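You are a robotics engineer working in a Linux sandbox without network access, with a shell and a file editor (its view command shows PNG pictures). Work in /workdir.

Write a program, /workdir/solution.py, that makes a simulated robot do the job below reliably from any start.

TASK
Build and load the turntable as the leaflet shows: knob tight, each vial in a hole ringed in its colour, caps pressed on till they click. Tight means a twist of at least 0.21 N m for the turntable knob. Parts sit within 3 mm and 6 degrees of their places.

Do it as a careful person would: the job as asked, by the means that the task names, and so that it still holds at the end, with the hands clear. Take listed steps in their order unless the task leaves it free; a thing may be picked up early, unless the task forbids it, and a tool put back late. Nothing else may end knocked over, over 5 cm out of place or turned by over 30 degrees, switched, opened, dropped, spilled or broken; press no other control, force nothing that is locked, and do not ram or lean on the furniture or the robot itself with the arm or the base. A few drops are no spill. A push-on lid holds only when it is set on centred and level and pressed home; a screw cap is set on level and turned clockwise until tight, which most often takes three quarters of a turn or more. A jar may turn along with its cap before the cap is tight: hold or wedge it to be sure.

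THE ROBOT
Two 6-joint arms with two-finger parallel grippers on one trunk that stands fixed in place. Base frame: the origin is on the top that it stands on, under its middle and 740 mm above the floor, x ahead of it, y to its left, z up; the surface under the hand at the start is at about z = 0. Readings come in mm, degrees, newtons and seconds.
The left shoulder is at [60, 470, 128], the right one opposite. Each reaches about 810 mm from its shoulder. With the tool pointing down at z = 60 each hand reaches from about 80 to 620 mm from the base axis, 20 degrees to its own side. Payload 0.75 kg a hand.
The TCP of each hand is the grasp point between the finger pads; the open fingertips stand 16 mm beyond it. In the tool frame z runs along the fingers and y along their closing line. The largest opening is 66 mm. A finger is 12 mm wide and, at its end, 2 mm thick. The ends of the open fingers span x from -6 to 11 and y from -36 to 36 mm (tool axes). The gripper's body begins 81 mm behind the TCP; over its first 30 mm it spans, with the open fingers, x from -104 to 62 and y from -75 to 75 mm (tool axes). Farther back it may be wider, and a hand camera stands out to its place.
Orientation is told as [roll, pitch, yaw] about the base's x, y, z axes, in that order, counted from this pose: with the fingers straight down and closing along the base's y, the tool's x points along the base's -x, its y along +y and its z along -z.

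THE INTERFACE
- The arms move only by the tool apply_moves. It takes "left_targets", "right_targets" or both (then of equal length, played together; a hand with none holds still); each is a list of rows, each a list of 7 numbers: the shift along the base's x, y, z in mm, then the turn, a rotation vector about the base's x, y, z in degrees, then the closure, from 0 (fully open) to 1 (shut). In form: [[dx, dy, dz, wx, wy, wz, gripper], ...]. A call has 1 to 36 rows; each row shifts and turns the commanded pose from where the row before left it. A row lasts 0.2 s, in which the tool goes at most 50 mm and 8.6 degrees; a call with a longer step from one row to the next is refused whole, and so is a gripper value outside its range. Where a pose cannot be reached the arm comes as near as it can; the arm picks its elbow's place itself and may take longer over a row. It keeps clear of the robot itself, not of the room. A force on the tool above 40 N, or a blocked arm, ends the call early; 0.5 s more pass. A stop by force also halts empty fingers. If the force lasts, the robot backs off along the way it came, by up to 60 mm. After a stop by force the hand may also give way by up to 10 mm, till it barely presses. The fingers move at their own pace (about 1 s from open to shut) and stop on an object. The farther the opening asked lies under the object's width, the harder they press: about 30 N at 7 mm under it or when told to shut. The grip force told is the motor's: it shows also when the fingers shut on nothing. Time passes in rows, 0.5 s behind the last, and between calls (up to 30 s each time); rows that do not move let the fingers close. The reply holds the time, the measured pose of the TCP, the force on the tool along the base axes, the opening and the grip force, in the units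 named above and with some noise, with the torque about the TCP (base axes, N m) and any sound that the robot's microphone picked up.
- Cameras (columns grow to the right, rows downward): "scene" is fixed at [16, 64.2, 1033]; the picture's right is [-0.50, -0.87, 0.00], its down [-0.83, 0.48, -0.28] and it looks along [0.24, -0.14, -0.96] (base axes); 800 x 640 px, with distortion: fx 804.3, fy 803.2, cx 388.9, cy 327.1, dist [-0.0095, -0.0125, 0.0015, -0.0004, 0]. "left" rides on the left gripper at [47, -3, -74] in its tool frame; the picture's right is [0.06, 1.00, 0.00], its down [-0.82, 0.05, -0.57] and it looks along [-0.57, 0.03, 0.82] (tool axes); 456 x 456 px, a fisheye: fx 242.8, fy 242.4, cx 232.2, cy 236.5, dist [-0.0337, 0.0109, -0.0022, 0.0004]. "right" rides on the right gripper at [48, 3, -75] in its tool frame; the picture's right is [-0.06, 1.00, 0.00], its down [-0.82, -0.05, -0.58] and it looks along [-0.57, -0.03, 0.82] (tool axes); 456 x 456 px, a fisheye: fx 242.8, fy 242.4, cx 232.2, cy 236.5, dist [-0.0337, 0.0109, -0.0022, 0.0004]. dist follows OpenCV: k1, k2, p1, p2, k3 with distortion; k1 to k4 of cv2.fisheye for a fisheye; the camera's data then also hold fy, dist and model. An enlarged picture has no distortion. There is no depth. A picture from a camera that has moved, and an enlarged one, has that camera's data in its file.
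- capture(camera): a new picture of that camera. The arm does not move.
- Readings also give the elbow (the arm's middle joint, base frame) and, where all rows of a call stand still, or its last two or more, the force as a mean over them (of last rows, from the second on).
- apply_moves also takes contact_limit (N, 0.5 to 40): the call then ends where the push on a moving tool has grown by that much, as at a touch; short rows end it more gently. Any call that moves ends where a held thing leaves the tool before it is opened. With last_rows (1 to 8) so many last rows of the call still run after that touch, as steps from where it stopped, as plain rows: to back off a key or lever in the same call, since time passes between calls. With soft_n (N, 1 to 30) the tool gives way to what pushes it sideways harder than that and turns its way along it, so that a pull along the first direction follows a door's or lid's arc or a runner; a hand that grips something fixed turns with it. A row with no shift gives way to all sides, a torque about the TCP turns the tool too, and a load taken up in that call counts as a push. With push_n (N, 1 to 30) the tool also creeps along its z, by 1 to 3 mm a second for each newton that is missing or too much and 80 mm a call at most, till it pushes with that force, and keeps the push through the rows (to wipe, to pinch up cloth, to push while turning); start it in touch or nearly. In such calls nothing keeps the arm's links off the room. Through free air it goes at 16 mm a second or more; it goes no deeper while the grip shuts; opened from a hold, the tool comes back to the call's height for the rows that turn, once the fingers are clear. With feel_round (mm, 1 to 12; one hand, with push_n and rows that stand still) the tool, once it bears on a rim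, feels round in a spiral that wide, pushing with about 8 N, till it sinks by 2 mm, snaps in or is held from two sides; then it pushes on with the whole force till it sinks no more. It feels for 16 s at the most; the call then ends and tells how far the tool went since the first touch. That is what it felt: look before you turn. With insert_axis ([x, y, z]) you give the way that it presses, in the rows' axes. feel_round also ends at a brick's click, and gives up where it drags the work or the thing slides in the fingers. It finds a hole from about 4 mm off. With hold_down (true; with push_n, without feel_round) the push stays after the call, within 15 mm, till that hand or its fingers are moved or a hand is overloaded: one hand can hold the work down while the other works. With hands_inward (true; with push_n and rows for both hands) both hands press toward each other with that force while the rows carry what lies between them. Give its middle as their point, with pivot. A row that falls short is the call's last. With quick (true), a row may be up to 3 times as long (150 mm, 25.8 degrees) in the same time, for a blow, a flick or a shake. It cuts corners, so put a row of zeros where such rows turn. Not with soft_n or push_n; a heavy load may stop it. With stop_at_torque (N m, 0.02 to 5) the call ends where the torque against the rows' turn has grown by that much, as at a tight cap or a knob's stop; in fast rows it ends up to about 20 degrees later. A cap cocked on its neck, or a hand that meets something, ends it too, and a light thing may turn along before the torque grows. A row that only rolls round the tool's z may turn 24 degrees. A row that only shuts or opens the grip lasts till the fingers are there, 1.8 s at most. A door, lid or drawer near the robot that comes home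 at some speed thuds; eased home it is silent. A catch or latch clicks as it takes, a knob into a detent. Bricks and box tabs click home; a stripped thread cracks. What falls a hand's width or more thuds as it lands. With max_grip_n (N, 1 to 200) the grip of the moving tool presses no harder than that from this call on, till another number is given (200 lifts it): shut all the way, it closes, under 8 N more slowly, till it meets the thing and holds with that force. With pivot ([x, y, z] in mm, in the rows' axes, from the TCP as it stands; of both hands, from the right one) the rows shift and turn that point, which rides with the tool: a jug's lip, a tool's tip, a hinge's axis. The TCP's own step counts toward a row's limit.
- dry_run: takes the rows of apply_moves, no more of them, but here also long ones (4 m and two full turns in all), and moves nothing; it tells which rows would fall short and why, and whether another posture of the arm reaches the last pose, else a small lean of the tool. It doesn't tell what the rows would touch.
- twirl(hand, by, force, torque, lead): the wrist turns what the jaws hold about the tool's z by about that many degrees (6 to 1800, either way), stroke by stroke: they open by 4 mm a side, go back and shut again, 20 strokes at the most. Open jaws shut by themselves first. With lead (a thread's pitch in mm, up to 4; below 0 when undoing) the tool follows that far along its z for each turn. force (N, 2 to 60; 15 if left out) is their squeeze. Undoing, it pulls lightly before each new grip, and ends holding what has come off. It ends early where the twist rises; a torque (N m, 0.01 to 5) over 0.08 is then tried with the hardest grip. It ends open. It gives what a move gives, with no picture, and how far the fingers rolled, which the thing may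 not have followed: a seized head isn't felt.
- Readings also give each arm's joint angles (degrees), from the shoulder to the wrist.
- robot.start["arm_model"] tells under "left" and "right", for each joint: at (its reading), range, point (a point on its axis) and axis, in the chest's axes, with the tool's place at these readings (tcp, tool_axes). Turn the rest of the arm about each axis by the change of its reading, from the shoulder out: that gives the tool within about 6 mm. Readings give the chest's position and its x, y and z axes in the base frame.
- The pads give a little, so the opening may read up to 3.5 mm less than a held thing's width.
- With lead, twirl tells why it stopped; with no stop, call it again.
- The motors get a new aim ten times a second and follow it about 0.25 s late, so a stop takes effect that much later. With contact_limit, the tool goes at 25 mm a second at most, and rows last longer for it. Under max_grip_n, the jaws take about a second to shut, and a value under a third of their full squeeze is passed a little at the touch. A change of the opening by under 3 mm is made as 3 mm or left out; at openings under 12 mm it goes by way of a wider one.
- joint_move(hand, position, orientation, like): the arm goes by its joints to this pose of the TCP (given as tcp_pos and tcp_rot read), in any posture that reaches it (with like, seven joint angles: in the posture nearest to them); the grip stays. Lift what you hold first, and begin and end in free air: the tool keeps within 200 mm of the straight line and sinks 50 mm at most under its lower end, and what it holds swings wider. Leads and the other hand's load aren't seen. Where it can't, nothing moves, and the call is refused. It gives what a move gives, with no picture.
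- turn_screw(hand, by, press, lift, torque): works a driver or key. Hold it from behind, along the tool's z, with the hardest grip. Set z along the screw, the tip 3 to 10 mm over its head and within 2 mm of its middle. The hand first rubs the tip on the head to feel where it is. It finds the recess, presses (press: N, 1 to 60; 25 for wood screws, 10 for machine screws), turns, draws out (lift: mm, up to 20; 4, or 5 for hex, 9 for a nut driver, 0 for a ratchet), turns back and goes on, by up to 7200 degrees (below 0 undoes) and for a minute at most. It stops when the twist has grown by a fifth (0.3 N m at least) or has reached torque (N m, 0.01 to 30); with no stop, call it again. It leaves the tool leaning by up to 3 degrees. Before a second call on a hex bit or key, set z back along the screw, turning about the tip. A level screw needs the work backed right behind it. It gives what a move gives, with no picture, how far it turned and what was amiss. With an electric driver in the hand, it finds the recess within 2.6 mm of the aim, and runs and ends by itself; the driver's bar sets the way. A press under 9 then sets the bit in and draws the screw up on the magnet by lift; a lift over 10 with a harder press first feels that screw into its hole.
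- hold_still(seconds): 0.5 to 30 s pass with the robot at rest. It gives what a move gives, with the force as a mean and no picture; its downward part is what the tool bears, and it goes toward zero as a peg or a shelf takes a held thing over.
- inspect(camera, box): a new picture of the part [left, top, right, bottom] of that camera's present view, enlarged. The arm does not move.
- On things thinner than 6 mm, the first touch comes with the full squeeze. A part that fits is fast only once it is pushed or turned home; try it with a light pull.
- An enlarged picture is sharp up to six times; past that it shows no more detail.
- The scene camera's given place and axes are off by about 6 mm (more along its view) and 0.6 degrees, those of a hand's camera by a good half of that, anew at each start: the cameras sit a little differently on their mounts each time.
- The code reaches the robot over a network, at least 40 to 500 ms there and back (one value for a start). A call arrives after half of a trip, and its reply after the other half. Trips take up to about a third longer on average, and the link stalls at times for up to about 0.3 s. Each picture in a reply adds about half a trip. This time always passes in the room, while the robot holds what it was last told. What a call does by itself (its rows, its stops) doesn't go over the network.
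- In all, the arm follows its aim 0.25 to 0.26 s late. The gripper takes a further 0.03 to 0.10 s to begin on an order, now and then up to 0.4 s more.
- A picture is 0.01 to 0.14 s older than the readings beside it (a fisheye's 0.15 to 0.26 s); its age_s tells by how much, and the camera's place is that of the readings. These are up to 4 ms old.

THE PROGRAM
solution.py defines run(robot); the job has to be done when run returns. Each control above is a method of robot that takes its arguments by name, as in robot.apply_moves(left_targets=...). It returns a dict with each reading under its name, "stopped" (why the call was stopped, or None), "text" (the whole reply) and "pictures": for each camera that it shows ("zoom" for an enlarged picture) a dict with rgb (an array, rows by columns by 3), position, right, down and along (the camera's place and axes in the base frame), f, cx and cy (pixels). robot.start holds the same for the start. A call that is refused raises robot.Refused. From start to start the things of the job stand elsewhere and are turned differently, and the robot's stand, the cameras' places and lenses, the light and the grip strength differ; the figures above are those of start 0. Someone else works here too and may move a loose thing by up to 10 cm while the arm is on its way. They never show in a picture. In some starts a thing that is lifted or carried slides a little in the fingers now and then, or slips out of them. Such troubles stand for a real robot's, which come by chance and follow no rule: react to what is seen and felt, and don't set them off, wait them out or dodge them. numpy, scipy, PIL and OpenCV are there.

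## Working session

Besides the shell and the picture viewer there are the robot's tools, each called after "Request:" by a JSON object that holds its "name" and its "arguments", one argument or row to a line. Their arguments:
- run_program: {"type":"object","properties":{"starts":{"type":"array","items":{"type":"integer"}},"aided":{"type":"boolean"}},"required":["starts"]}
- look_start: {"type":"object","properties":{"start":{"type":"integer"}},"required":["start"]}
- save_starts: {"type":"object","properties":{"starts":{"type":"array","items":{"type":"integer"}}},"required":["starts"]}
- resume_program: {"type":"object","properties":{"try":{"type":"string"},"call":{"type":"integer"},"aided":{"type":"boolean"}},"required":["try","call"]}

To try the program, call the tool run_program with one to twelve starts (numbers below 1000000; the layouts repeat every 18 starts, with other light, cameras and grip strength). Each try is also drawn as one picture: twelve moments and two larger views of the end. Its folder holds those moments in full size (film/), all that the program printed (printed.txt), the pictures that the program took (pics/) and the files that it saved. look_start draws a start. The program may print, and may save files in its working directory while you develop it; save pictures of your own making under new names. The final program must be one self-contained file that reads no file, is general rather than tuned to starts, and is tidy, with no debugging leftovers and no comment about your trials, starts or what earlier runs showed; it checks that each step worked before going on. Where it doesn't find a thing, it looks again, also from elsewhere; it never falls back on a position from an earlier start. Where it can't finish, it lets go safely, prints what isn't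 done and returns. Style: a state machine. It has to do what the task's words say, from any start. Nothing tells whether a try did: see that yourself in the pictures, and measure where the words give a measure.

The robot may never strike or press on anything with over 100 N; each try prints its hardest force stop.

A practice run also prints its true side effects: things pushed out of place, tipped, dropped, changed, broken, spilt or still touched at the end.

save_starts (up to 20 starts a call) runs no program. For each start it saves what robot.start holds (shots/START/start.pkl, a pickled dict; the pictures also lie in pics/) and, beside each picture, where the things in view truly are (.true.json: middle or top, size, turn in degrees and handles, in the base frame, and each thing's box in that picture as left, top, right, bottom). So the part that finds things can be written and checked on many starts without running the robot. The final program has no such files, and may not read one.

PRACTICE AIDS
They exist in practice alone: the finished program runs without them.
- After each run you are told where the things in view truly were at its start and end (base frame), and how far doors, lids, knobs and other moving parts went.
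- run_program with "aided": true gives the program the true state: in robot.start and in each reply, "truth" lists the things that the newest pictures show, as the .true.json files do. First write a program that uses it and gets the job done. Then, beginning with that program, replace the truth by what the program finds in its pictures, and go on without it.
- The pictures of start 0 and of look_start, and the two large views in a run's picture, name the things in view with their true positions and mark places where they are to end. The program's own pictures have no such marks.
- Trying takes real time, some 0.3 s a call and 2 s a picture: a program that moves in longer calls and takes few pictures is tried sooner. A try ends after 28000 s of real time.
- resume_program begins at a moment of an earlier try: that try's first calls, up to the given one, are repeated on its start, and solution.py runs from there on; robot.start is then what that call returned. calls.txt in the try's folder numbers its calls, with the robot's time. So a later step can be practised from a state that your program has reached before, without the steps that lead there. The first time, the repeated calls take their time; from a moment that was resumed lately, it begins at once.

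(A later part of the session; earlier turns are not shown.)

```bash
cd /workdir; cat src/e_world.py src/f_plan.py src/g_survey.py
```

```text
# ---------------------------------------------------------------- what is where

NEEDED = dict(spacer=3, plate=1, knob=1, cap=6, **dict.fromkeys(VIALS, 2))
PATIENCE = 9                            # troubles with one place, after which it is given up
TABLE = np.array([[x, y, 0.0] for x in range(-30, 650, 50) for y in range(-560, 420, 50) if x < 480 or y < 250])
BORDER, CLUTTER_TOP = 385.0, 125.0      # so far left of the leaflet's middle, a neighbour's things begin
WALL = 210.0                            # and so far behind its lower edge, the wall
MAST_FOOT, MAST_AXIS, MAST_R = np.array([0, 0, 66.0]), np.array([-.317, 0, .948]), 33.0       # the robot's trunk

# Balls that cover the hand, in the tool frame: x, y, z, radius (a finger's y counts from its pad).
FINGER_BALLS = np.array([[-1, 1, 15, 1.2], [7, 1, 15, 1.2], [-3, 2, 7, 2], [8, 2, 7, 2], [-5, 3.5, -3, 3.5],
                         [9, 3.5, -3, 3.5], [-9, 6, -18, 6], [11, 6, -18, 6], [-13, 10, -38, 10],
                         [17, 10, -38, 10], [-15, 11, -58, 12], [18, 11, -58, 12]], float)
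BODY_BALLS = np.array([[x, y, -95, 17] for x in (-16, 16) for y in (-62, -30, 0, 30, 62)]
                      + [[50, 0, -82, 16], [-55, 0, -122, 26], [-82, 0, -118, 30], [0, 0, -140, 42],
                         [0, 0, -200, 42]], float)


@dataclass(eq=False)
class Part:
    kind: str
    pose: Pose
    likeness: float = 1.0
    failures: int = 0


@dataclass(eq=False)
class Slot:
    """A place on the turntable: what belongs there, and where, in the turntable's frame."""
    kind: str
    place: np.ndarray
    name: str
    begun: bool = False     # the part is there, but not yet fast
    filled: bool = False
    failures: int = 0

    @property
    def given_up(self):
        return self.failures >= PATIENCE


def part_balls(kind):
    """Balls that cover a part, in its own frame."""
    if kind == 'plate':
        return np.c_[np.vstack([polar(DISC_R - 4, around(24), 4), polar(45, around(12), 4)]), np.full(36, 4)]
    return np.c_[polar(RADIUS[kind] - 4, around(6), 4), np.full(6, 4)]


def hand_balls(gap):
    fingers = [(FINGER_BALLS + [0, gap / 2, 0, 0]) * [1, side, 1, 1] for side in (-1, 1)]
    return np.vstack(fingers + [BODY_BALLS])


class World:
    """Where things were last seen, and how far a hand is from them."""

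    def __init__(self, shoulders):
        self.base = self.leaflet = self.colours = self.last_seen = None
        self.leaflet_doubt = 15.0
        self.parts, self.slots, self.wood = [], [], set()
        self.fixed = [[0, 0, 44, 70]]
        for x, y, _ in shoulders:
            self.fixed += [[x, y, 105, 14], [x, y, 66, 160]]

    def of_kind(self, kind):
        return [part for part in self.parts if part.kind == kind]

    def seat(self, slot):
        return self.base @ Pose(slot.place)

    def lay_out(self):
        """List the turntable's places in the order of the leaflet."""
        holes = [(index, colour, hole_place(index)) for index, colour in enumerate(self.colours) if colour]
        self.slots = [Slot('spacer', pin_place(index), f'spacer {index + 1}') for index in range(3)]
        self.slots += [Slot('plate', UP * PLATE_SEAT, 'hole plate'), Slot('knob', UP * (PLATE_SEAT + HUB_TOP), 'knob')]
        self.slots += [Slot(colour, flat(place, BASE_TOP), f'vial in hole {index + 1}') for index, colour, place in holes]
        self.slots += [Slot('cap', flat(place, CAP_SEAT), f'cap in hole {index + 1}') for index, _, place in holes]

    def has(self, kind):
        return any(slot.filled and slot.kind == kind for slot in self.slots)

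    def next_slot(self):
        """The next place to fill.  Only a vial or a cap that was given up may be passed over."""
        for slot in self.slots:
            below = [s for s in self.slots if s.kind in VIALS and norm((s.place - slot.place)[:2]) < 1]
            if slot.filled or (slot.kind == 'cap' and not below[0].filled):
                continue
            if not slot.given_up:
                return slot
            if not below:
                break
        return None

    def lacking(self):
        """The kinds of which fewer loose parts are known than are still needed."""
        return [kind for kind in NEEDED if len(self.of_kind(kind))
                < sum(slot.kind == kind and not (slot.begun or slot.filled or slot.given_up) for slot in self.slots)]

    def off_limits(self, point, eye=None):
        """Whether a point is the neighbour's, or lies under the leaflet, or behind it as seen from an eye."""
        if self.leaflet is None:
            return False
        line = self.leaflet.inv(np.linspace(point, point if eye is None else eye, 40))
        return line[0, 0] > WALL - 20 or line[0, 1] > BORDER - 15 or self.leaflet_gap(line).min() < 0

    def leaflet_gap(self, points):
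        """How far points (in the leaflet's frame) are from the leaflet, or from the neighbour's."""
        depth, across, z = np.moveaxis(points, -1, 0)
        beside = np.minimum(np.abs(across) - LEAFLET_HALF, BORDER - across)
        before = z * np.cos(LEAFLET_SLOPE + DEG) - depth * np.sin(LEAFLET_SLOPE + DEG)
        return np.max([beside, before, z - LEAFLET_TOP], axis=0) - self.leaflet_doubt

    def on_disc(self, point):
        discs = [self.base] + [part.pose for part in self.of_kind('plate')]
        return any(norm((point - disc.p)[:2]) < DISC_R + 5 for disc in discs if disc)

    def note(self, kind, pose, likeness):
        """Enter a part that was seen, or bring its entry up to date."""
        for part in self.of_kind(kind):
            if norm(part.pose.p - pose.p) < 2 * RADIUS[kind] + 4:
                if likeness > part.likeness - .15:
                    part.pose, part.likeness = pose, max(likeness, part.likeness)
                return
        self.parts.append(Part(kind, pose, likeness))

    def lose(self, part):
        self.parts = [other for other in self.parts if other is not part]
        self.last_seen = flat(part.pose.p)

    def free_spots(self, kind, near, without=None):
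        """Places on the table with room for a part and the fingers, the nearest to a point first."""
        grid = np.array([[x, y, 0.0] for x in range(130, 460, 25) for y in range(-420, 330, 25)])
        posts = self.posts(without)
        room = (norm(grid[:, None, :2] - posts[:, :2]) - posts[:, 2]).min(1)
        if self.leaflet is not None:
            local = self.leaflet.inv(grid)
            room = np.min([room, -local[:, 0], BORDER - 30 - local[:, 1]], axis=0)
        grid = grid[room > (DISC_R + 12 if kind == 'plate' else RADIUS[kind] + 35)]
        return [Pose(point) for point in grid[norm(grid - flat(near)).argsort()]]

    def posts(self, without=None):
        """Everything but the leaflet as upright cylinders (x, y, radius, top), leaving out a part or slot."""
        posts = self.fixed + [[x, y, 9, 24] for x, y in self.wood]
        for part in self.parts:
            if part is not without:
                posts.append([*part.pose.p[:2], RADIUS[part.kind], HEIGHT[part.kind]])
                if part.kind == 'plate':
                    posts.append([*part.pose.p[:2], DISC_R, PLATE_THICK])
        if self.base is None:
            return np.array(posts, float)
        x, y, _ = self.base.p
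        if not isinstance(without, Slot):
            posts.append([x, y, DISC_R, PLATE_SEAT + PLATE_THICK if self.has('plate') else BASE_TOP])
        elif without.kind in ('plate', 'knob'):
            return np.array(posts, float)
        posts += [[x, y, 8, 40], [x, y, 4, SPINDLE_TOP]]
        for slot in self.slots:
            x, y, z = self.seat(slot).p
            if isinstance(without, Slot) and norm((slot.place - without.place)[:2]) < 1:
                continue
            if slot.kind == 'spacer':
                posts.append([x, y, 3, PIN_TOP])
            if slot.filled or slot.begun:
                posts.append([x, y, RADIUS[slot.kind], z + HEIGHT[slot.kind]])
        return np.array(posts, float)

    def clearance(self, tools, balls, posts):
        """For each tool pose, the smallest gap between the balls and anything but the table."""
        points = np.array([tool(balls[:, :3]) for tool in tools])
        middle = points.reshape(-1, 3).mean(0)
        posts = posts[norm(posts[:, :2] - middle[:2]) - posts[:, 2] < norm(points - middle).max() + 80]
        side = norm(points[..., None, :2] - posts[:, :2]) - posts[:, 2]
        above = points[..., None, 2] - posts[:, 3]
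        gaps = np.where((side > 0) & (above > 0), np.hypot(side, above), np.maximum(side, above))
        gaps = np.minimum(gaps.min(2, initial=80), norm(np.cross(points - MAST_FOOT, MAST_AXIS)) - MAST_R)
        if self.leaflet is not None:
            local = self.leaflet.inv(points)
            clutter = np.maximum(BORDER - local[..., 1], local[..., 2] - CLUTTER_TOP)
            gaps = np.min([gaps, self.leaflet_gap(local), clutter, self.leaflet.p[0] + WALL - points[..., 0]], axis=0)
        return (gaps - balls[:, 3]).min(1)


# ---------------------------------------------------------------- planning

LEANS = np.radians([0, 10, 19, 27, 34, 40, -10, -19])
GRIP_HEIGHT = dict(spacer=10.0, knob=11.0, cap=9.0, plate=12.0, **dict.fromkeys(VIALS, 29.0))
HOVER = 45.0                            # the hand looks at a part from this far above its grasp
LEAVE = 38.0                            # and must be able to rise this far from where it puts one


def tool_axes(yaw, lean):
    return rot_z(yaw) @ rot([0, -lean, 0]) @ DOWN


def grasp(kind, lean):
    """The tool's pose in the frame of the part that it holds."""
    axes = tool_axes(0, lean)
    return Pose(UP * GRIP_HEIGHT[kind] - axes @ [0 if kind == 'knob' else 2.5, 0, 10], axes)


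def open_gap(kind):
    return 2 * RADIUS[kind] + 16


def release_gap(kind):
    return 2 * RADIUS[kind] + 8


def stance_cost(world, arm, tool, gap, posts, rise):
    """How awkward a tool pose is, with the way up from it; infinite where it will not do."""
    if not (arm.reaches(tool) and arm.reaches(tool.raised(rise))):
        return np.inf
    room = world.clearance([tool.raised(h) for h in np.linspace(0, rise, 4)], hand_balls(gap), posts).min()
    if room < 1:
        return np.inf
    q = arm.joints(tool)
    return (max(0, 14 - room) / 4) ** 2 + (q[5] / 2) ** 2 + q[3] ** 2 + (max(0, 35 - q[2] / DEG) / 15) ** 2


@dataclass
class Plan:
    """One hand's way to take a part."""
    cost: float
    arm: Arm
    hand: Pose          # the tool in the part's frame


def spins(world, arm, goal, hand, gap, posts, rise):
    """The cost of a grasp at a pose, for each of 24 turns about the upright."""
    return np.array([stance_cost(world, arm, goal @ Pose(R=rot_z(yaw)) @ hand, gap, posts, rise) for yaw in around(24)])


def plans(world, arms, part, goal, slot=None):
    """The ways to bring a part to a goal with one grasp, the best first."""
    kind, found = part.kind, []
    posts_here, posts_there = world.posts(part), world.posts(slot or part)
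    for arm, lean in itertools.product(arms, [0] if slot and kind == 'knob' else LEANS):
        if max(norm((pose.p - arm.chain.shoulder)[:2]) for pose in (part.pose, goal)) > 600 + 200 * abs(lean):
            continue
        hand = grasp(kind, lean)
        take = spins(world, arm, part.pose, hand, open_gap(kind), posts_here, HOVER)
        if np.isfinite(take.min()):
            put = spins(world, arm, goal, hand, release_gap(kind), posts_there, LEAVE)
            costs = take + (put if slot and kind == 'plate' else put.min()) + (lean / (20 * DEG)) ** 2
            found.append(Plan(costs.min(), arm, Pose(R=rot_z(around(24)[costs.argmin()])) @ hand))
    return sorted((plan for plan in found if np.isfinite(plan.cost)), key=lambda plan: plan.cost)


def stances(world, arms, slot):
    """The ways to get the fingers round a part that stands in its place, the best first."""
    found, posts = [], world.posts(slot)
    for arm, lean in itertools.product(arms, [0] if slot.kind == 'knob' else LEANS):
        hand = grasp(slot.kind, lean)
        costs = spins(world, arm, world.seat(slot), hand, release_gap(slot.kind), posts, LEAVE) + (lean / (20 * DEG)) ** 2
        found.append(Plan(costs.min(), arm, Pose(R=rot_z(around(24)[costs.argmin()])) @ hand))
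    return sorted((plan for plan in found if np.isfinite(plan.cost)), key=lambda plan: plan.cost)


def within_reach(arm, tool):
    """The pose itself, or the first one toward the shoulder that the arm reaches."""
    inward = -polar(8, arm.heading(tool.p))
    for _ in range(30):
        if arm.reaches(tool, 0):
            break
        tool = tool.shifted(inward)
    return tool


def route(world, arm, target, balls):
    """The lowest clear way to a tool pose, as a list of joint angles."""
    start, posts = arm.tool, world.posts()
    ends = world.clearance([start, target], balls, posts)
    best = (-np.inf, None)
    for detour, level in itertools.product((0, 150), (0, 100, 135, 175, 230, 300)):
        corners = [within_reach(arm, tool.raised(max(0, level - tool.p[2]))) for tool in (start, target)]
        middle = [arm.joints(tool) for tool in corners]
        if detour:
            half = arm.pose(np.mean(middle, 0))
            middle.insert(1, arm.joints(half.shifted(-polar(detour, arm.heading(half.p)))))
        path = (arm.line(corners[0])[:-1] + middle + arm.line(target, corners[1])) if level or detour else middle[1:]
        tools = [arm.pose(q) for a, b in zip([arm.q] + path, path)
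                 for q in np.linspace(a, b, 2 + int(norm(b - a) / (3 * DEG)))[1:]]
        away = np.array([[norm(tool.p - end.p) for end in (start, target)] for tool in tools])
        needed = np.minimum(22, (ends - 2 + .12 * away).min(1))
        lowest = np.array([(tool(balls[:, :3])[:, 2] - balls[:, 3]).min() for tool in tools])
        spare = min((world.clearance(tools, balls, posts) - needed).min(), (lowest - np.minimum(25, .2 * away.min(1))).min())
        if spare >= 0:
            return path
        best = max(best, (spare, path), key=lambda entry: entry[0])
    return best[1]


def viewpoint(world, arm, point, distance, balls, roll=0.0, lean=0.0, aside=(38.0, 0.0)):
    """A tool pose that shows a point above the fingers, as near the wished roll and lean as can be."""
    posts, options = world.posts(), []
    for turn, tip, further in itertools.product(np.radians(np.arange(-150, 151, 15)), LEANS, (0, 40)):
        cost = ((turn - roll) / (45 * DEG)) ** 2 + ((tip - lean) / (15 * DEG)) ** 2 + further / 30
        options.append((cost, turn, tip, further))
    for _, turn, tip, further in sorted(options):
        axes = tool_axes(arm.heading(point) + turn, tip)
        tool = Pose(point - axes @ [*aside, distance + further], axes)
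        if arm.reaches(tool) and world.clearance([tool], balls, posts)[0] > 28:
            return tool
    return None


# ---------------------------------------------------------------- the robot in its room

class Trouble(Exception):
    """A step did not work out."""


class Cell:
    """The two arms and what they know of the table: moving about, and looking for things."""

    def __init__(self, robot):
        self.robot = robot
        self.arms = [Arm(robot, 'left'), Arm(robot, 'right')]
        self.world = World([arm.chain.shoulder for arm in self.arms])
        self.calibration = Calibration(self.arms)
        self.parked = set()
        self.held = self.active = None

    def balls(self, arm):
        balls = hand_balls(max(arm.gap, FULL_GAP * (1 - arm.closure)))
        if self.held and self.held.arm is arm:
            load = part_balls(self.held.kind)
            balls = np.vstack([balls, np.c_[self.held.pose(load[:, :3]), load[:, 3]]])
        return balls

    def park(self, arm):
        if arm not in self.parked:
            heading = -np.sign(arm.chain.shoulder[1]) * 5 * DEG
            spot = Pose(flat(arm.chain.shoulder, 250) + polar(190, heading), tool_axes(heading, 0))
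            arm.follow(route(self.world, arm, spot, self.balls(arm)), rest=0)
            self.parked.add(arm)

    def travel(self, arm, tool):
        for other in self.arms:
            if other is not arm:
                self.park(other)
        self.parked.discard(arm)
        self.active = arm
        if not arm.follow(route(self.world, arm, tool, self.balls(arm)), rest=5):
            raise Trouble(f'the {arm.side} arm was stopped on its way')

    def nearest(self, point):
        return min(self.arms, key=lambda arm: norm((point - arm.chain.shoulder)[:2]))

    def look_at(self, arm, point, distance, **wishes):
        """A view of a point, or None where the arm cannot get one."""
        tool = viewpoint(self.world, arm, point, distance, self.balls(arm), **wishes)
        if tool is None:
            return None
        self.travel(arm, tool)
        return arm.look()

    def scene(self):
        for arm in self.arms:
            self.park(arm)
        return View(self.robot.capture(camera='scene')['pictures']['scene'])

    def spot_discs(self, view, middle, half, slack):
        """Look for the base and the loose plate in a view: the fits, by name."""
        world, fits = self.world, {}
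        base = search_base(view, middle, half, slack)
        if base and abs(base.pose.p[2]) < 40:
            fits['base'], world.base = base, base.pose.levelled(0)
        plate = search_plate(view, middle, half, slack, colours=world.colours)
        if plate and abs(plate[0].pose.p[2]) < 40:
            fits['plate'], world.colours = plate
            world.parts = [p for p in world.parts if p.kind != 'plate'] + [Part('plate', plate[0].pose.levelled(0))]
        return fits

    def disc(self, name):
        """The pose of the base or of the loose plate, or None."""
        return self.world.base if name == 'base' else next((p.pose for p in self.world.of_kind('plate')), None)

    def scout(self, name):
        """Look down on the table from high up, here and there, until a disc shows."""
        for x, roll in ((280, 0), (200, 50), (330, -50)):
            for y in (220, -100, 60, 360, -300):
                if self.disc(name) is not None:
                    return
                point = np.array([x, y, 0.0])
                view = self.look_at(self.nearest(point), point, 240, roll=roll * DEG)
                if view is not None:
                    self.spot_discs(view, point, 260, 5)

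    def sight(self, arm, name, roll, lean, distance):
        """Take one calibration view of a disc."""
        point = flat(self.disc(name).p, BASE_TOP if name == 'base' else PLATE_THICK)
        view = self.look_at(arm, point, distance, roll=roll * DEG, lean=lean * DEG)
        if view is None:
            return
        for name, fit in self.spot_discs(view, point, 220, 5).items():
            if fit.count > (125 if name == 'base' else 200):
                self.calibration.add(arm, view, name, fit)
        if self.calibration.sightings:
            self.calibration.update()

    def sight_leaflet(self):
        """Measure the leaflet's lower corners, since parts may stand close to it."""
        world, middles = self.world, []
        for side in (-1, 1):
            half = Pose([0, side * LEAFLET_HALF, 0])
            corner = world.leaflet @ half
            point = corner([20, -side * 30, 35])
            view = self.look_at(self.nearest(point), point, 150)
            fit = view and fit_shape(view, corner_shape(side), corner, [15, 20, .5, .01, 1.5, 2], 20)
            dbg('corner', fit and (corner.inv(fit.pose.p), fit.share, fit.count))
            if fit and fit.share > .8 and fit.count > 30:
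                middles.append(fit.pose.levelled(0) @ half.inv)
        if middles and norm(middles[0].p - middles[-1].p) < 20:
            world.leaflet = Pose(np.mean([m.p for m in middles], 0), rot_z(np.mean([m.yaw for m in middles])))
            world.leaflet_doubt = 5.0 if len(middles) == 2 else 9.0

    def note(self, view):
        """Enter all the loose things that a view shows."""
        for kind in MARKS:
            for pose, likeness in search_parts(view, kind):
                if not (self.world.off_limits(pose.p, view.camera.p) or self.world.on_disc(pose.p)):
                    self.world.note(kind, pose, likeness)
        self.world.wood |= {(12 * round(x / 12), 12 * round(y / 12)) for x, y, _ in search_wood(view)}

    def sweep(self, points, roll=0.0, distance=175.0, enough=lambda: False):
        """Look over the table, until each of the points has been in plain view or enough is found."""
        world = self.world
        points = np.array([p for p in points if not world.off_limits(p) and not world.on_disc(p)
                           and all(norm(p[:2] - post[:2]) > post[2] for post in world.fixed)])
        while len(points) and not enough():
            arm = min(self.arms, key=lambda a: (a in self.parked, a.side))
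            mine = points[[self.nearest(p + [0, -60, 0]) is arm for p in points]]
            if not len(mine):
                arm, mine = self.nearest(points[0] + [0, -60, 0]), points
            first = mine[norm(mine - arm.tool.p).argmin()]
            middle = mine[norm(mine - first) < 130].mean(0)
            view = self.look_at(arm, middle, distance, roll=roll)
            done = norm(points - first) < 1
            if view is not None:
                self.note(view)
                margin = np.vstack([polar(22, around(6), 0), UP * 45])
                done |= [view.shows(p + margin).all() and norm(p - view.camera.p) < 340
                         and not world.off_limits(p, view.camera.p) for p in points]
            points = points[~done]
```

```bash
cd /workdir; cat src/h_skills.py
```

```text
# ---------------------------------------------------------------- taking and putting

# Height above the table at which the foot of a part first meets what guides it.
ENTRY = dict(spacer=PIN_TOP, plate=SPINDLE_TOP, knob=SPINDLE_TOP, cap=BASE_TOP + 45,
             **dict.fromkeys(VIALS, PLATE_SEAT + PLATE_THICK))
ABOVE_ALL = 90.0                        # a part carried this high passes over the loaded turntable
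TOUCH = 11.0                            # N; a push that has grown by this much is a contact


@dataclass
class Held:
    arm: Arm
    kind: str
    pose: Pose          # of the part, in the tool frame
    spin: float = 0.0   # how it is to stand turned in its place
    refusals: int = 0   # spots on the table where it could not be stood

    @property
    def place(self):
        return self.arm.tool @ self.pose


class Hands(Cell):
    """What the hands do with the parts."""

    watcher = None      # the arm that last had a view of the whole turntable

    def shape(self, kind):
        return plate_shape(self.world.colours) if kind == 'plate' else SHAPES[kind]

    def locate(self, arm, part):
        """The exact pose of a loose part near where it was last seen, or None."""
        view = arm.look()
        self.note(view)
        if part.kind == 'plate':
            fit = fit_shape(view, self.shape('plate'), part.pose, [9, 9, 1.5, .5, .5, 3], 5)
            dbg('locate plate', fit.pose.p - part.pose.p, fit.share, fit.count)
            return fit.pose if fit.share > .7 else None
        poses = [pose for pose, _ in search_parts(view, part.kind) if norm(pose.p - part.pose.p) < 16]
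        if not poses:
            return None
        close = arm.zoom(view, poses[0]([0, 0, HEIGHT[part.kind] / 2]), 70)
        fit = fit_shape(close, SHAPES[part.kind], poses[0], [3, 3, .8, .3, .3, .01], 1.5)
        dbg('locate', part.kind, fit.pose.p - poses[0].p, fit.share, fit.count)
        return Pose(fit.pose.p) if fit.share > .4 else None

    def approach(self, arm, tool):
        """Move gently along a line.  A stop may come from the joints' friction; only one that repeats is a touch."""
        for _ in range(4):
            before = arm.tool.p
            if arm.follow(arm.line(tool), stride=6, rest=5, contact_limit=TOUCH):
                return True
            dbg('touch', arm.tool.p - tool.p, arm.force)
            if norm(arm.tool.p - before) < 1 and norm(arm.tool.p - tool.p) > 3:
                break
        return norm(arm.tool.p - tool.p) < 3

    def settle(self, arm, tool, tolerance):
        """Bring the finger pads to a tool pose; False if something is in the way."""
        for attempt in range(6):
            if not self.approach(arm, tool):
                return False
            error = arm.tool([0, 0, 10]) - tool([0, 0, 10])
            dbg('settle', error)
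            if norm(error * [1, 1, .6]) < tolerance + .15 * attempt:
                break
        return True

    def holds(self, arm, kind):
        return -5 < arm.gap - 2 * RADIUS[kind] < 2.5

    def take(self, plan, part):
        arm, kind = plan.arm, part.kind
        arm.closure = 0.0
        self.travel(arm, (part.pose @ plan.hand).raised(HOVER))
        pose = self.locate(arm, part)
        if pose is None:
            self.world.lose(part)
            raise Trouble(f'the {kind} is not where it was')
        part.pose = pose.levelled(0)
        tool = pose @ plan.hand
        if np.isinf(stance_cost(self.world, arm, tool, open_gap(kind), self.world.posts(part), HOVER - 15)):
            raise Trouble(f'no room for the hand at the {kind}')
        arm.closure = 1 - open_gap(kind) / FULL_GAP
        arm.follow([arm.joints(tool.raised(HOVER - 12))])
        if not (self.approach(arm, tool.raised(5)) and self.settle(arm, tool, 1.1)):
            raise Trouble(f'the hand did not get down to the {kind}')
        arm.grip(0)
        dbg('gripped', arm.gap, arm.squeeze)
        if not self.holds(arm, kind):
            raise Trouble(f'the fingers missed the {kind}')
        hold = arm.tool.inv @ pose
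        hold = Pose(hold.p, swing(hold.R[:, 2], hold.R[:, 2] * [1, 0, 1] / norm(hold.R[::2, 2])) @ hold.R)
        hold.p[1] -= hold([0, 0, GRIP_HEIGHT[kind]])[1]
        self.held = Held(arm, kind, hold)
        self.world.parts.remove(part)
        arm.follow(arm.line(arm.tool.raised(HOVER)), stride=20, rest=4)
        self.check_hold()

    def check_hold(self):
        if not self.holds(self.held.arm, self.held.kind):
            raise Trouble(f'the {self.held.kind} slipped out of the fingers')

    def measure_hold(self, wide):
        """Bring the held part's pose in the hand up to date, as it may have slid."""
        held, arm = self.held, self.held.arm
        guess = held.place
        view = wide if held.kind == 'plate' else arm.zoom(wide, guess([0, 0, HEIGHT[held.kind] / 2]), 60)
        across = arm.tool.R[:, 1]
        axes = np.c_[np.cross(across, guess.R[:, 2]), across, guess.R[:, 2]]
        fit = fit_shape(view, self.shape(held.kind), guess, [2, .7, 2, 1, 5, 2 if held.kind == 'plate' else .01], 2.5, axes)
        dbg('hold', (fit.pose.p - guess.p) @ axes, rot_vector(fit.pose.R @ guess.R.T) @ axes / DEG, fit.share, fit.count)
        if fit.share > .5:
            held.pose = arm.tool.inv @ fit.pose

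    def mask(self, view):
        """Hide the parts that stand in the way of the turntable's edges."""
        for slot in self.world.slots:
            if slot.filled and slot.kind != 'plate' and not (slot.kind == 'spacer' and self.world.has('plate')):
                view.hide(body(slot.kind, self.world.seat(slot), low=20 if slot.kind in VIALS else 0), 3)
        if self.held and self.held.kind != 'plate':
            view.hide(body(self.held.kind, self.held.place), 4)

    def track(self, view, reach):
        """Bring the turntable's pose up to date, from the base's rim or the mounted plate; False if it is not there."""
        world, view = self.world, view.copy()
        self.mask(view)
        lift = Pose(UP * PLATE_SEAT * world.has('plate'))
        shape = plate_shape(world.colours, blanks=False) if world.has('plate') else base_shape
        guess = world.base if reach < 3 else world.base.levelled(0)
        fit = fit_shape(view, shape, guess @ lift, [6, 6, 1.2, .35, .35, 3], reach)
        dbg('turntable', (fit.pose @ lift.inv).p - world.base.p, rot_vector(fit.pose.R @ world.base.R.T) / DEG, fit.share, fit.count)
        if fit.share < .6 or fit.count < 50:
            return False
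        world.base = fit.pose @ lift.inv
        return True

    def overview(self, arm, axes):
        """Look at the whole turntable, with the hand turned about as it will be for the work; find it anew if need be."""
        world = self.world
        lean = np.arcsin(axes[:, 2] @ np.cross(axes[:, 1], UP))
        roll = wrap(np.arctan2(-axes[0, 1], axes[1, 1]) - arm.heading(world.base.p))
        top = PLATE_SEAT if world.has('plate') else BASE_TOP
        for distance, turn in ((125, 0), (125, 0), (220, 0), (125, 1), (260, -1), (125, -1)):
            view = self.look_at(arm, flat(world.base.p, top), distance, roll=roll + turn, lean=lean)
            if view is None:
                continue
            if distance < 200 and self.track(view, 5):
                self.watcher = arm
                return
            if world.has('plate'):
                fit, _ = search_plate(view, world.base.p, 160, 1, PLATE_SEAT, world.colours) or (None, None)
            else:
                fit = search_base(view, world.base.p, 160, 1)
            dbg('search turntable', fit and fit.pose.p)
            if fit:
                world.base = fit.pose.levelled(0)
        raise Trouble('the turntable is not to be seen')

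    def base_is_under(self, view):
        """Whether the dark base shows through the holes of the held plate where it should, and only there."""
        place = self.held.place
        points = place(np.vstack([hole_place(index) + polar(r, around(12)) for index in range(8) for r in (3, 7)]))
        pixels = view.pixel(points[view.shows(points)])
        radius = norm((view.ground(pixels, BASE_TOP) - self.world.base.p)[:, :2])
        dark = view.sample(pixels).max(1) < .55 * view.level
        inside, outside = dark[(radius > 45) & (radius < 76)], dark[radius > 95]
        dbg('under', inside.sum(), len(inside), outside.sum(), len(outside))
        return (~inside).sum() <= .3 * len(inside) and outside.sum() <= .3 * len(outside)

    def align(self, arm, goal):
        """Stand so that the shoulder alone brings the held part's foot down through the goal: the angles there."""
        hold = self.held.pose
        ideal = arm.joints(goal @ hold.inv)
        sink = np.eye(6)[1] / -arm.chain.jacobian(ideal, goal.p)[2, 1]
        for attempt in range(10):
            q, height = arm.q, self.held.place.p[2] - goal.p[2]
            for _ in range(2):
                q = q + sink * ((arm.pose(q) @ hold).p[2] - goal.p[2])
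            landing = arm.pose(q) @ hold
            miss, turn = (goal.p - landing.p)[:2], norm(rot_vector(goal.R @ landing.R.T))
            dbg('align', miss, turn / DEG, height)
            if norm(miss) < .4 + .06 * attempt and turn < 1.3 * DEG and height < 7:
                break
            if turn > 1.3 * DEG or norm(miss) > 3 or height < 1:
                target = ideal - 8 * sink
            else:
                target = arm.q + sink * (height - 4.5) * (height >= 7)
                wrist = arm.chain.jacobian(q, landing.p)[:2, 3:5]
                step = np.linalg.solve(wrist, miss)
                target[3:5] += np.where(norm(wrist.T) * np.abs(step) > .22, step, 0)
            arm.follow([target], rest=5)
        return q + 3 * sink

    def best_spin(self, goal, slot=None):
        """The goal, turned about the upright as suits the hand that holds the part; None if no turn does."""
        held = self.held
        costs = spins(self.world, held.arm, goal, held.pose.inv, release_gap(held.kind), self.world.posts(slot), LEAVE)
        if slot and slot.kind == 'plate':
            costs[1:] = np.inf
        return around(24)[costs.argmin()] if np.isfinite(costs.min()) else None

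    def entry(self, slot):
        """The pose in which the held part begins to be guided into its place."""
        return (self.world.seat(slot) @ Pose(R=rot_z(self.held.spin))).raised(ENTRY[slot.kind] - slot.place[2])

    def carry(self, pose):
        """Carry the held part to a pose: the view from there."""
        arm = self.held.arm
        self.travel(arm, within_reach(arm, pose @ self.held.pose.inv))
        self.check_hold()
        return arm.look()

    def bring(self, slot):
        """Carry the held part to above all that stands on the turntable, and see that this is still there."""
        held = self.held
        for _ in range(3):
            held.spin = self.best_spin(self.world.seat(slot), slot)
            if held.spin is None:
                break
            view = self.carry(self.entry(slot).raised(ABOVE_ALL - ENTRY[slot.kind]))
            if self.base_is_under(view) if slot.kind == 'plate' else self.track(view, 5):
                return
            if slot.kind == 'plate':
                raise Trouble('the base is not under the plate')
            self.overview(held.arm, held.arm.tool.R)
        raise Trouble(f'the hand cannot bring the {slot.name} to its place')

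    def offer(self, slot):
        """Hold the part just over its place, and measure both."""
        view = self.carry(self.entry(slot).raised(15))
        self.measure_hold(view)
        if slot.kind != 'plate' and not any(self.track(view, reach) for reach in (2, 6)):
            self.bring(slot)
            self.carry(self.entry(slot).raised(15))

    def foot(self, slot):
        """Where the held part stands, counted from its place."""
        return self.world.seat(slot).inv(self.held.place.p)

    def set_down(self, slot, push):
        """Lower the held part into its place until it bears on something: where its foot is then."""
        arm = self.held.arm
        arm.follow([self.align(arm, self.entry(slot))], stride=3, contact_limit=TOUCH + 3)
        dbg('entry', self.foot(slot), arm.stopped, arm.force)
        self.check_hold()
        return self.bear(slot, push, 1.6 + (ENTRY[slot.kind] - slot.place[2]) / 15)

    def bear(self, slot, push, seconds, **options):
        arm = self.held.arm
        arm.press(push, arm.rest(round(5 * seconds)), **options)
        dbg('bear', push, self.foot(slot), arm.stopped, arm.force, arm.heard)
        self.check_hold()
        return self.foot(slot)

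    def stand(self, spot):
        """Stand the held part on the table."""
        held, arm = self.held, self.held.arm
        view = self.carry(spot.raised(30))
        self.measure_hold(view)
        self.approach(arm, spot.raised(4) @ held.pose.inv)
        arm.press(4, arm.rest(8))
        self.check_hold()
        place = held.place
        dbg('stood', place.p - spot.p, place.tilt / DEG)
        if place.p[2] > 5 and held.refusals < 2:
            held.refusals += 1
            self.world.fixed.append([*spot.p[:2], 15, place.p[2]])
            raise Trouble(f'something is in the way of the {held.kind}')
        self.let_go(arm, held.kind)
        self.world.parts.append(Part(held.kind, place.levelled(0)))

    def rise(self, arm, height=HOVER):
        arm.follow(arm.line(within_reach(arm, arm.tool.raised(height))), stride=15, rest=4)

    def let_go(self, arm, kind, height=HOVER):
        arm.grip(release_gap(kind))
        self.held = None
        self.rise(arm, height)

    def seen_in_place(self, arm, slot):
        """The pose of the cap or the knob at its place, a little too high though it may be; None if it is not there."""
        wide = arm.look()
        self.track(wide, 2.9)
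        above, spread = (4, [.3, .3, 5]) if slot.kind == 'knob' else (1, [1.5, 1.5, 1.5])
        guess = self.world.seat(slot).raised(above)
        close = arm.zoom(wide, guess([0, 0, 10]), 60)
        fit = fit_shape(close, SHAPES[slot.kind], guess, spread + [.3, .3, .01], 3.5)
        dbg('in place', self.world.seat(slot).inv(fit.pose.p), fit.share, fit.count)
        return fit.pose if fit.share > .5 else None
```

```bash
cd /workdir; cat src/i_job.py
```

```text
# ---------------------------------------------------------------- the job, state by state

# Views that calibrate an arm: the hand's roll and lean in degrees, and its distance from the disc.
CALIBRATION_VIEWS = ((0, 0, 150), (70, 0, 130), (-70, 15, 130), (20, -19, 140), (-20, 27, 130),
                     (110, 10, 170), (-40, 0, 170), (40, 27, 170))
# Sweeps over the table for a part that is missing: the hand's roll in degrees, and its distance.
SEARCHES = ((60, 150), (-70, 150), (140, 130))
# The pushes on a cap, in newtons, round by round.
PUSHES = ((4, 18), (4, 18, 24), (4, 22, 30))
STROKE = 138 * DEG                      # the wrist turns the knob from minus this angle to plus
TIGHT = .26                             # N m as read: the 0.21 asked for, and the wrist's own friction


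class Job(Hands):
    """Each state does one step and returns the next state; None ends the job."""

    def __init__(self, robot):
        super().__init__(robot)
        self.slot = self.part = self.plan = self.spot = self.pose = None
        self.searches = self.troubles = self.rounds = 0
        self.twisted = 0.0

    def find_discs(self):
        world, view = self.world, self.scene()
        self.spot_discs(view, [300, 50], 300, 1)
        self.scout('base')
        if world.base is None:
            return self.finish
        world.leaflet = search_leaflet(view, world.base.p)
        if world.leaflet is None:
            view = self.look_at(self.nearest(world.base.p), world.base.p, 240)
            world.leaflet = (view and search_leaflet(view, world.base.p)) or Pose(world.base.p + [DISC_R + 30, 0, 0])
        self.scout('plate')
        return self.calibrate if world.colours else self.finish

    def calibrate(self):
        world, calibration, rough = self.world, self.calibration, self.world.base.p
        for arm in self.arms[::-1]:
            near, far = sorted(('base', 'plate'), key=lambda name: norm(self.disc(name).p - arm.chain.shoulder))
            for view in CALIBRATION_VIEWS:
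                if calibration.count(arm) < 5:
                    self.sight(arm, near, *view)
            if near == 'plate':
                self.sight(arm, far, 0, 27, 130)
        world.base = calibration.discs.get('base', world.base)
        if norm(world.base.p - rough) < 30:
            world.leaflet = world.leaflet.shifted(world.base.p - rough)
        plate, = world.of_kind('plate')
        plate.pose = calibration.discs.get('plate', plate.pose)
        dbg('cal', calibration.cost, [(calibration.count(a), np.degrees(a.offsets)) for a in self.arms])
        return self.survey

    def survey(self):
        self.sight_leaflet()
        self.sweep(TABLE)
        self.world.lay_out()
        dbg('found', {k: len(self.world.of_kind(k)) for k in NEEDED})
        return self.choose

    def choose(self):
        """Pick the next place to fill, a part for it, and the way to take that."""
        world = self.world
        self.slot = slot = world.next_slot()
        if slot is None:
            return self.review
        if slot.begun:
            return self.resume
        if world.lacking() and self.searches <= len(SEARCHES):
            return self.search
        self.searches *= bool(world.lacking())
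        seat, self.spot = world.seat(slot), None
        parts = sorted(world.of_kind(slot.kind),
                       key=lambda part: norm(part.pose.p - seat.p) + 500 * (part.failures - part.likeness))
        for self.part in parts:
            ways = plans(world, self.arms, self.part, seat, slot)
            if ways:
                self.plan = ways[self.part.failures % len(ways)]
                dbg('==', slot.name, self.plan.arm.side, np.arccos(-self.plan.hand.R[2, 2]) / DEG, self.plan.cost, self.part.pose.p)
                return self.fetch
        return self.relay

    def search(self):
        """Look for missing parts: first round where one was last seen, then all over the table."""
        world = self.world
        dbg('search', self.searches, world.lacking(), world.last_seen)
        if 'plate' in world.lacking():
            self.scout('plate')
        if self.searches:
            roll, distance = SEARCHES[self.searches - 1]
            self.sweep(TABLE, roll * DEG, distance, lambda: not world.lacking())
        elif world.last_seen is not None:
            self.sweep(TABLE[norm(TABLE - world.last_seen) < 150], enough=lambda: not world.lacking())
        self.searches += 1
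        return self.choose

    def relay(self):
        """No one grasp brings a part to its place: find a spot from which a second one does."""
        world, slot = self.world, self.slot
        seat = world.seat(slot)
        for self.part in world.of_kind(slot.kind):
            for spot in world.free_spots(slot.kind, (self.part.pose.p + 2 * seat.p) / 3, self.part)[:60:3]:
                self.spot = spot @ Pose(R=self.part.pose.R)
                ways = plans(world, self.arms, self.part, self.spot)
                if ways and plans(world, self.arms, Part(slot.kind, self.spot), seat, slot):
                    self.plan = ways[0]
                    dbg('== relay', slot.name, self.plan.arm.side, self.plan.cost, self.part.pose.p, spot.p)
                    return self.fetch
        slot.failures += PATIENCE // 2
        raise Trouble(f'no part for the {slot.name} is to be had')

    def fetch(self):
        slot, arm = self.slot, self.plan.arm
        if self.spot is None and (slot.kind == 'plate' or slot.kind == 'spacer' and self.watcher is not arm):
            self.overview(arm, self.world.base.R @ self.plan.hand.R if slot.kind == 'plate' else arm.tool.R)
        self.part.failures += 1
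        for hand in self.arms:
            hand.clicked = False
        self.take(self.plan, self.part)
        return self.put_aside if self.spot else self.place

    def place(self):
        """Put the held part in its place; a cap only loosely, the knob only onto the end of the spindle."""
        slot, arm = self.slot, self.held.arm
        self.rounds = 0
        self.bring(slot)
        for _ in range(4):
            self.offer(slot)
            foot = self.set_down(slot, 4 if slot.kind in ('knob', 'cap') else 7)
            if slot.kind == 'knob':
                if norm(foot[:2]) < 1:
                    self.held, slot.begun = None, True
                    return self.turn_knob
                continue
            deep_enough = 5.0 if slot.kind == 'cap' else 3.5
            if foot[2] > deep_enough:
                foot = self.bear(slot, 8, .8, feel_round=3)
            if foot[2] < deep_enough:
                slot.begun, slot.filled = slot.kind == 'cap', slot.kind != 'cap'
                self.let_go(arm, slot.kind, 22 if slot.begun else HOVER)
                return self.check_cap if slot.begun else self.choose
        raise Trouble(f'the {slot.name} does not go in')

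    def resume(self):
        """Go back to a cap, or the knob, that is in its place but not yet fast."""
        slot, clicked = self.slot, any(arm.clicked for arm in self.arms)
        ways = stances(self.world, self.arms, slot)
        if not ways:
            raise Trouble(f'no hand gets at the {slot.name}')
        plan = ways[slot.failures % min(len(ways), 3)]
        plan.arm.closure, plan.arm.clicked, self.rounds, self.twisted = 1 - 44 / FULL_GAP, clicked, 0, 0.0
        self.overview(plan.arm, self.world.base.R @ plan.hand.R)
        self.travel(plan.arm, (self.world.seat(slot) @ plan.hand).raised(22))
        return self.check_cap if slot.kind == 'cap' else self.check_knob

    def inspect(self):
        """Look at the cap or the knob that is being made fast; it must still be there."""
        self.pose = self.seen_in_place(self.active, self.slot)
        if self.pose is None:
            self.slot.begun = self.slot.failures % 3 < 2
            raise Trouble(f'the {self.slot.name} is not in its place')
        return self.world.seat(self.slot).inv(self.pose.p)[2]

    def fill(self):
        self.slot.begun, self.slot.filled = False, True
        return self.choose

    def check_cap(self):
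        """A cap is on once it has been pressed, and has been heard to take."""
        self.inspect()
        if self.rounds and self.active.clicked:
            return self.fill
        if self.rounds == len(PUSHES):
            self.slot.failures += PATIENCE // 2
            raise Trouble('the cap does not click')
        return self.press_cap

    def press_cap(self):
        """Press the middle of the cap with the shut fingertips."""
        arm, top = self.active, self.pose.levelled(CAP_SEAT + HEIGHT['cap'])
        axes = arm.tool.R
        lowest = [2.75 - 5 * np.clip(axes[2, 0] / .15, -1, 1), 0, TIP]
        arm.grip(0)
        self.settle(arm, Pose(top.raised(6).p - axes @ lowest, axes), 1.3)
        for push in PUSHES[self.rounds]:
            arm.press(push, arm.rest(7 if push < 10 else 10), touching=push > 10)
            dbg('press', push, arm.tool(lowest) - top.p, arm.force, arm.heard, arm.stopped)
            if push > 10 and arm.clicked or norm((arm.tool(lowest) - top.p)[:2]) > 7:
                break
        self.rounds += 1
        arm.relax()
        self.rise(arm, 25)
        arm.grip(44)
        return self.check_cap

    def turn_knob(self):
        """One stroke of the wrist; where that runs into resistance low on the spindle, tighten."""
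        arm = self.active
        seated = self.rounds and self.world.seat(self.slot).inv(self.pose.p)[2] < 3.5
        arm.relax(.6 * DEG)
        runs_free = arm.roll(STROKE, stop_at_torque=.15)
        dbg('stroke', arm.torque[2], arm.gap, self.world.seat(self.slot).inv(arm.tool.p), arm.stopped)
        self.twisted = self.twist(arm) if seated and not runs_free else 0.0
        arm.relax()
        arm.grip(44)
        if arm.q[5] * arm.chain.clockwise > STROKE / 2:
            arm.roll(-STROKE)
        return self.check_knob

    def check_knob(self):
        """The knob is done when it is seated and tight; else take a new grip on it."""
        arm, height = self.active, self.inspect()
        if self.twisted > TIGHT and height < 2:
            self.rise(arm)
            return self.fill
        self.rounds += 1
        if self.rounds > 16:
            self.slot.failures += PATIENCE // 2
            raise Trouble('the knob does not get tight')
        yaw = np.arctan2(-arm.tool.R[0, 1], arm.tool.R[1, 1])
        tool = Pose(self.world.seat(self.slot)([0, 0, max(height, 0) + 22]), tool_axes(yaw, 0))
        if norm((arm.tool.p - tool.p) * [1, 1, .4]) > 1.3:
            self.settle(arm, tool, 1.2)
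        arm.grip(0)
        return self.turn_knob

    def twist(self, arm):
        """Turn the knob on slowly, pressing the turntable onto the table so that it stays: the highest twist."""
        highest = 0
        for _ in range(10):
            rows = arm.rest(2) + [[0.0, 0.0, 0.0, *map(float, arm.reading.R[:, 2] * .6), arm.closure]] * 5 + arm.rest(2)
            arm.press(14, rows, touching=True)
            highest = max(highest, arm.torque[2])
            dbg('twist %.2f' % arm.torque[2], arm.stopped, arm.heard, self.world.seat(self.slot).inv(arm.tool.p), arm.gap)
            if highest > TIGHT + .08 or TIGHT < highest > arm.torque[2] + .06:
                break
        return highest

    def put_aside(self):
        """Stand the held part on a free spot of the table."""
        held = self.held
        spots = [self.spot] * bool(self.spot) + self.world.free_spots(held.kind, held.place.p)[:60:2]
        self.spot = None
        for spot in spots:
            spin = self.best_spin(spot)
            if spin is not None:
                self.stand(spot @ Pose(R=rot_z(spin)))
                return self.choose
        raise Trouble(f'there is no room to put the {held.kind} down')

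    def recover(self):
        """After a trouble: get the hand clear, put down what it holds, and choose anew."""
        arm, held = self.active, self.held
        self.troubles += 1
        if self.slot:
            self.slot.failures += 1
        if held and not self.holds(arm, held.kind):
            self.world.last_seen, self.held, self.searches = flat(held.place.p), None, 0
        if not self.held:
            arm.grip(min(FULL_GAP, arm.gap + 12))
        self.rise(arm)
        if self.troubles > 4 * PATIENCE:
            return self.finish
        if self.held:
            return self.put_aside
        return self.choose if self.world.slots else self.find_discs

    def review(self):
        return self.finish

    def finish(self):
        if self.held:
            self.active.press(3, self.active.rest(30))
            self.let_go(self.active, self.held.kind)
        for arm in self.arms:
            self.park(arm)
        undone = [slot.name for slot in self.world.slots if not slot.filled] if self.world.slots else ['everything']
        print('Not done: ' + ', '.join(undone) if undone else 'The turntable is built and loaded.')

    def work(self, state):
        while state:
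            dbg('state', state.__name__, self)
            try:
                state = state()
            except (Trouble, self.robot.Refused) as trouble:
                print(f'{state.__name__}: {trouble}')
                dbg('TROUBLE', trouble, self.active.stopped, self.active.heard)
                state = self.recover


def run(robot):
    job = Job(robot)
    job.work(job.find_discs)
```

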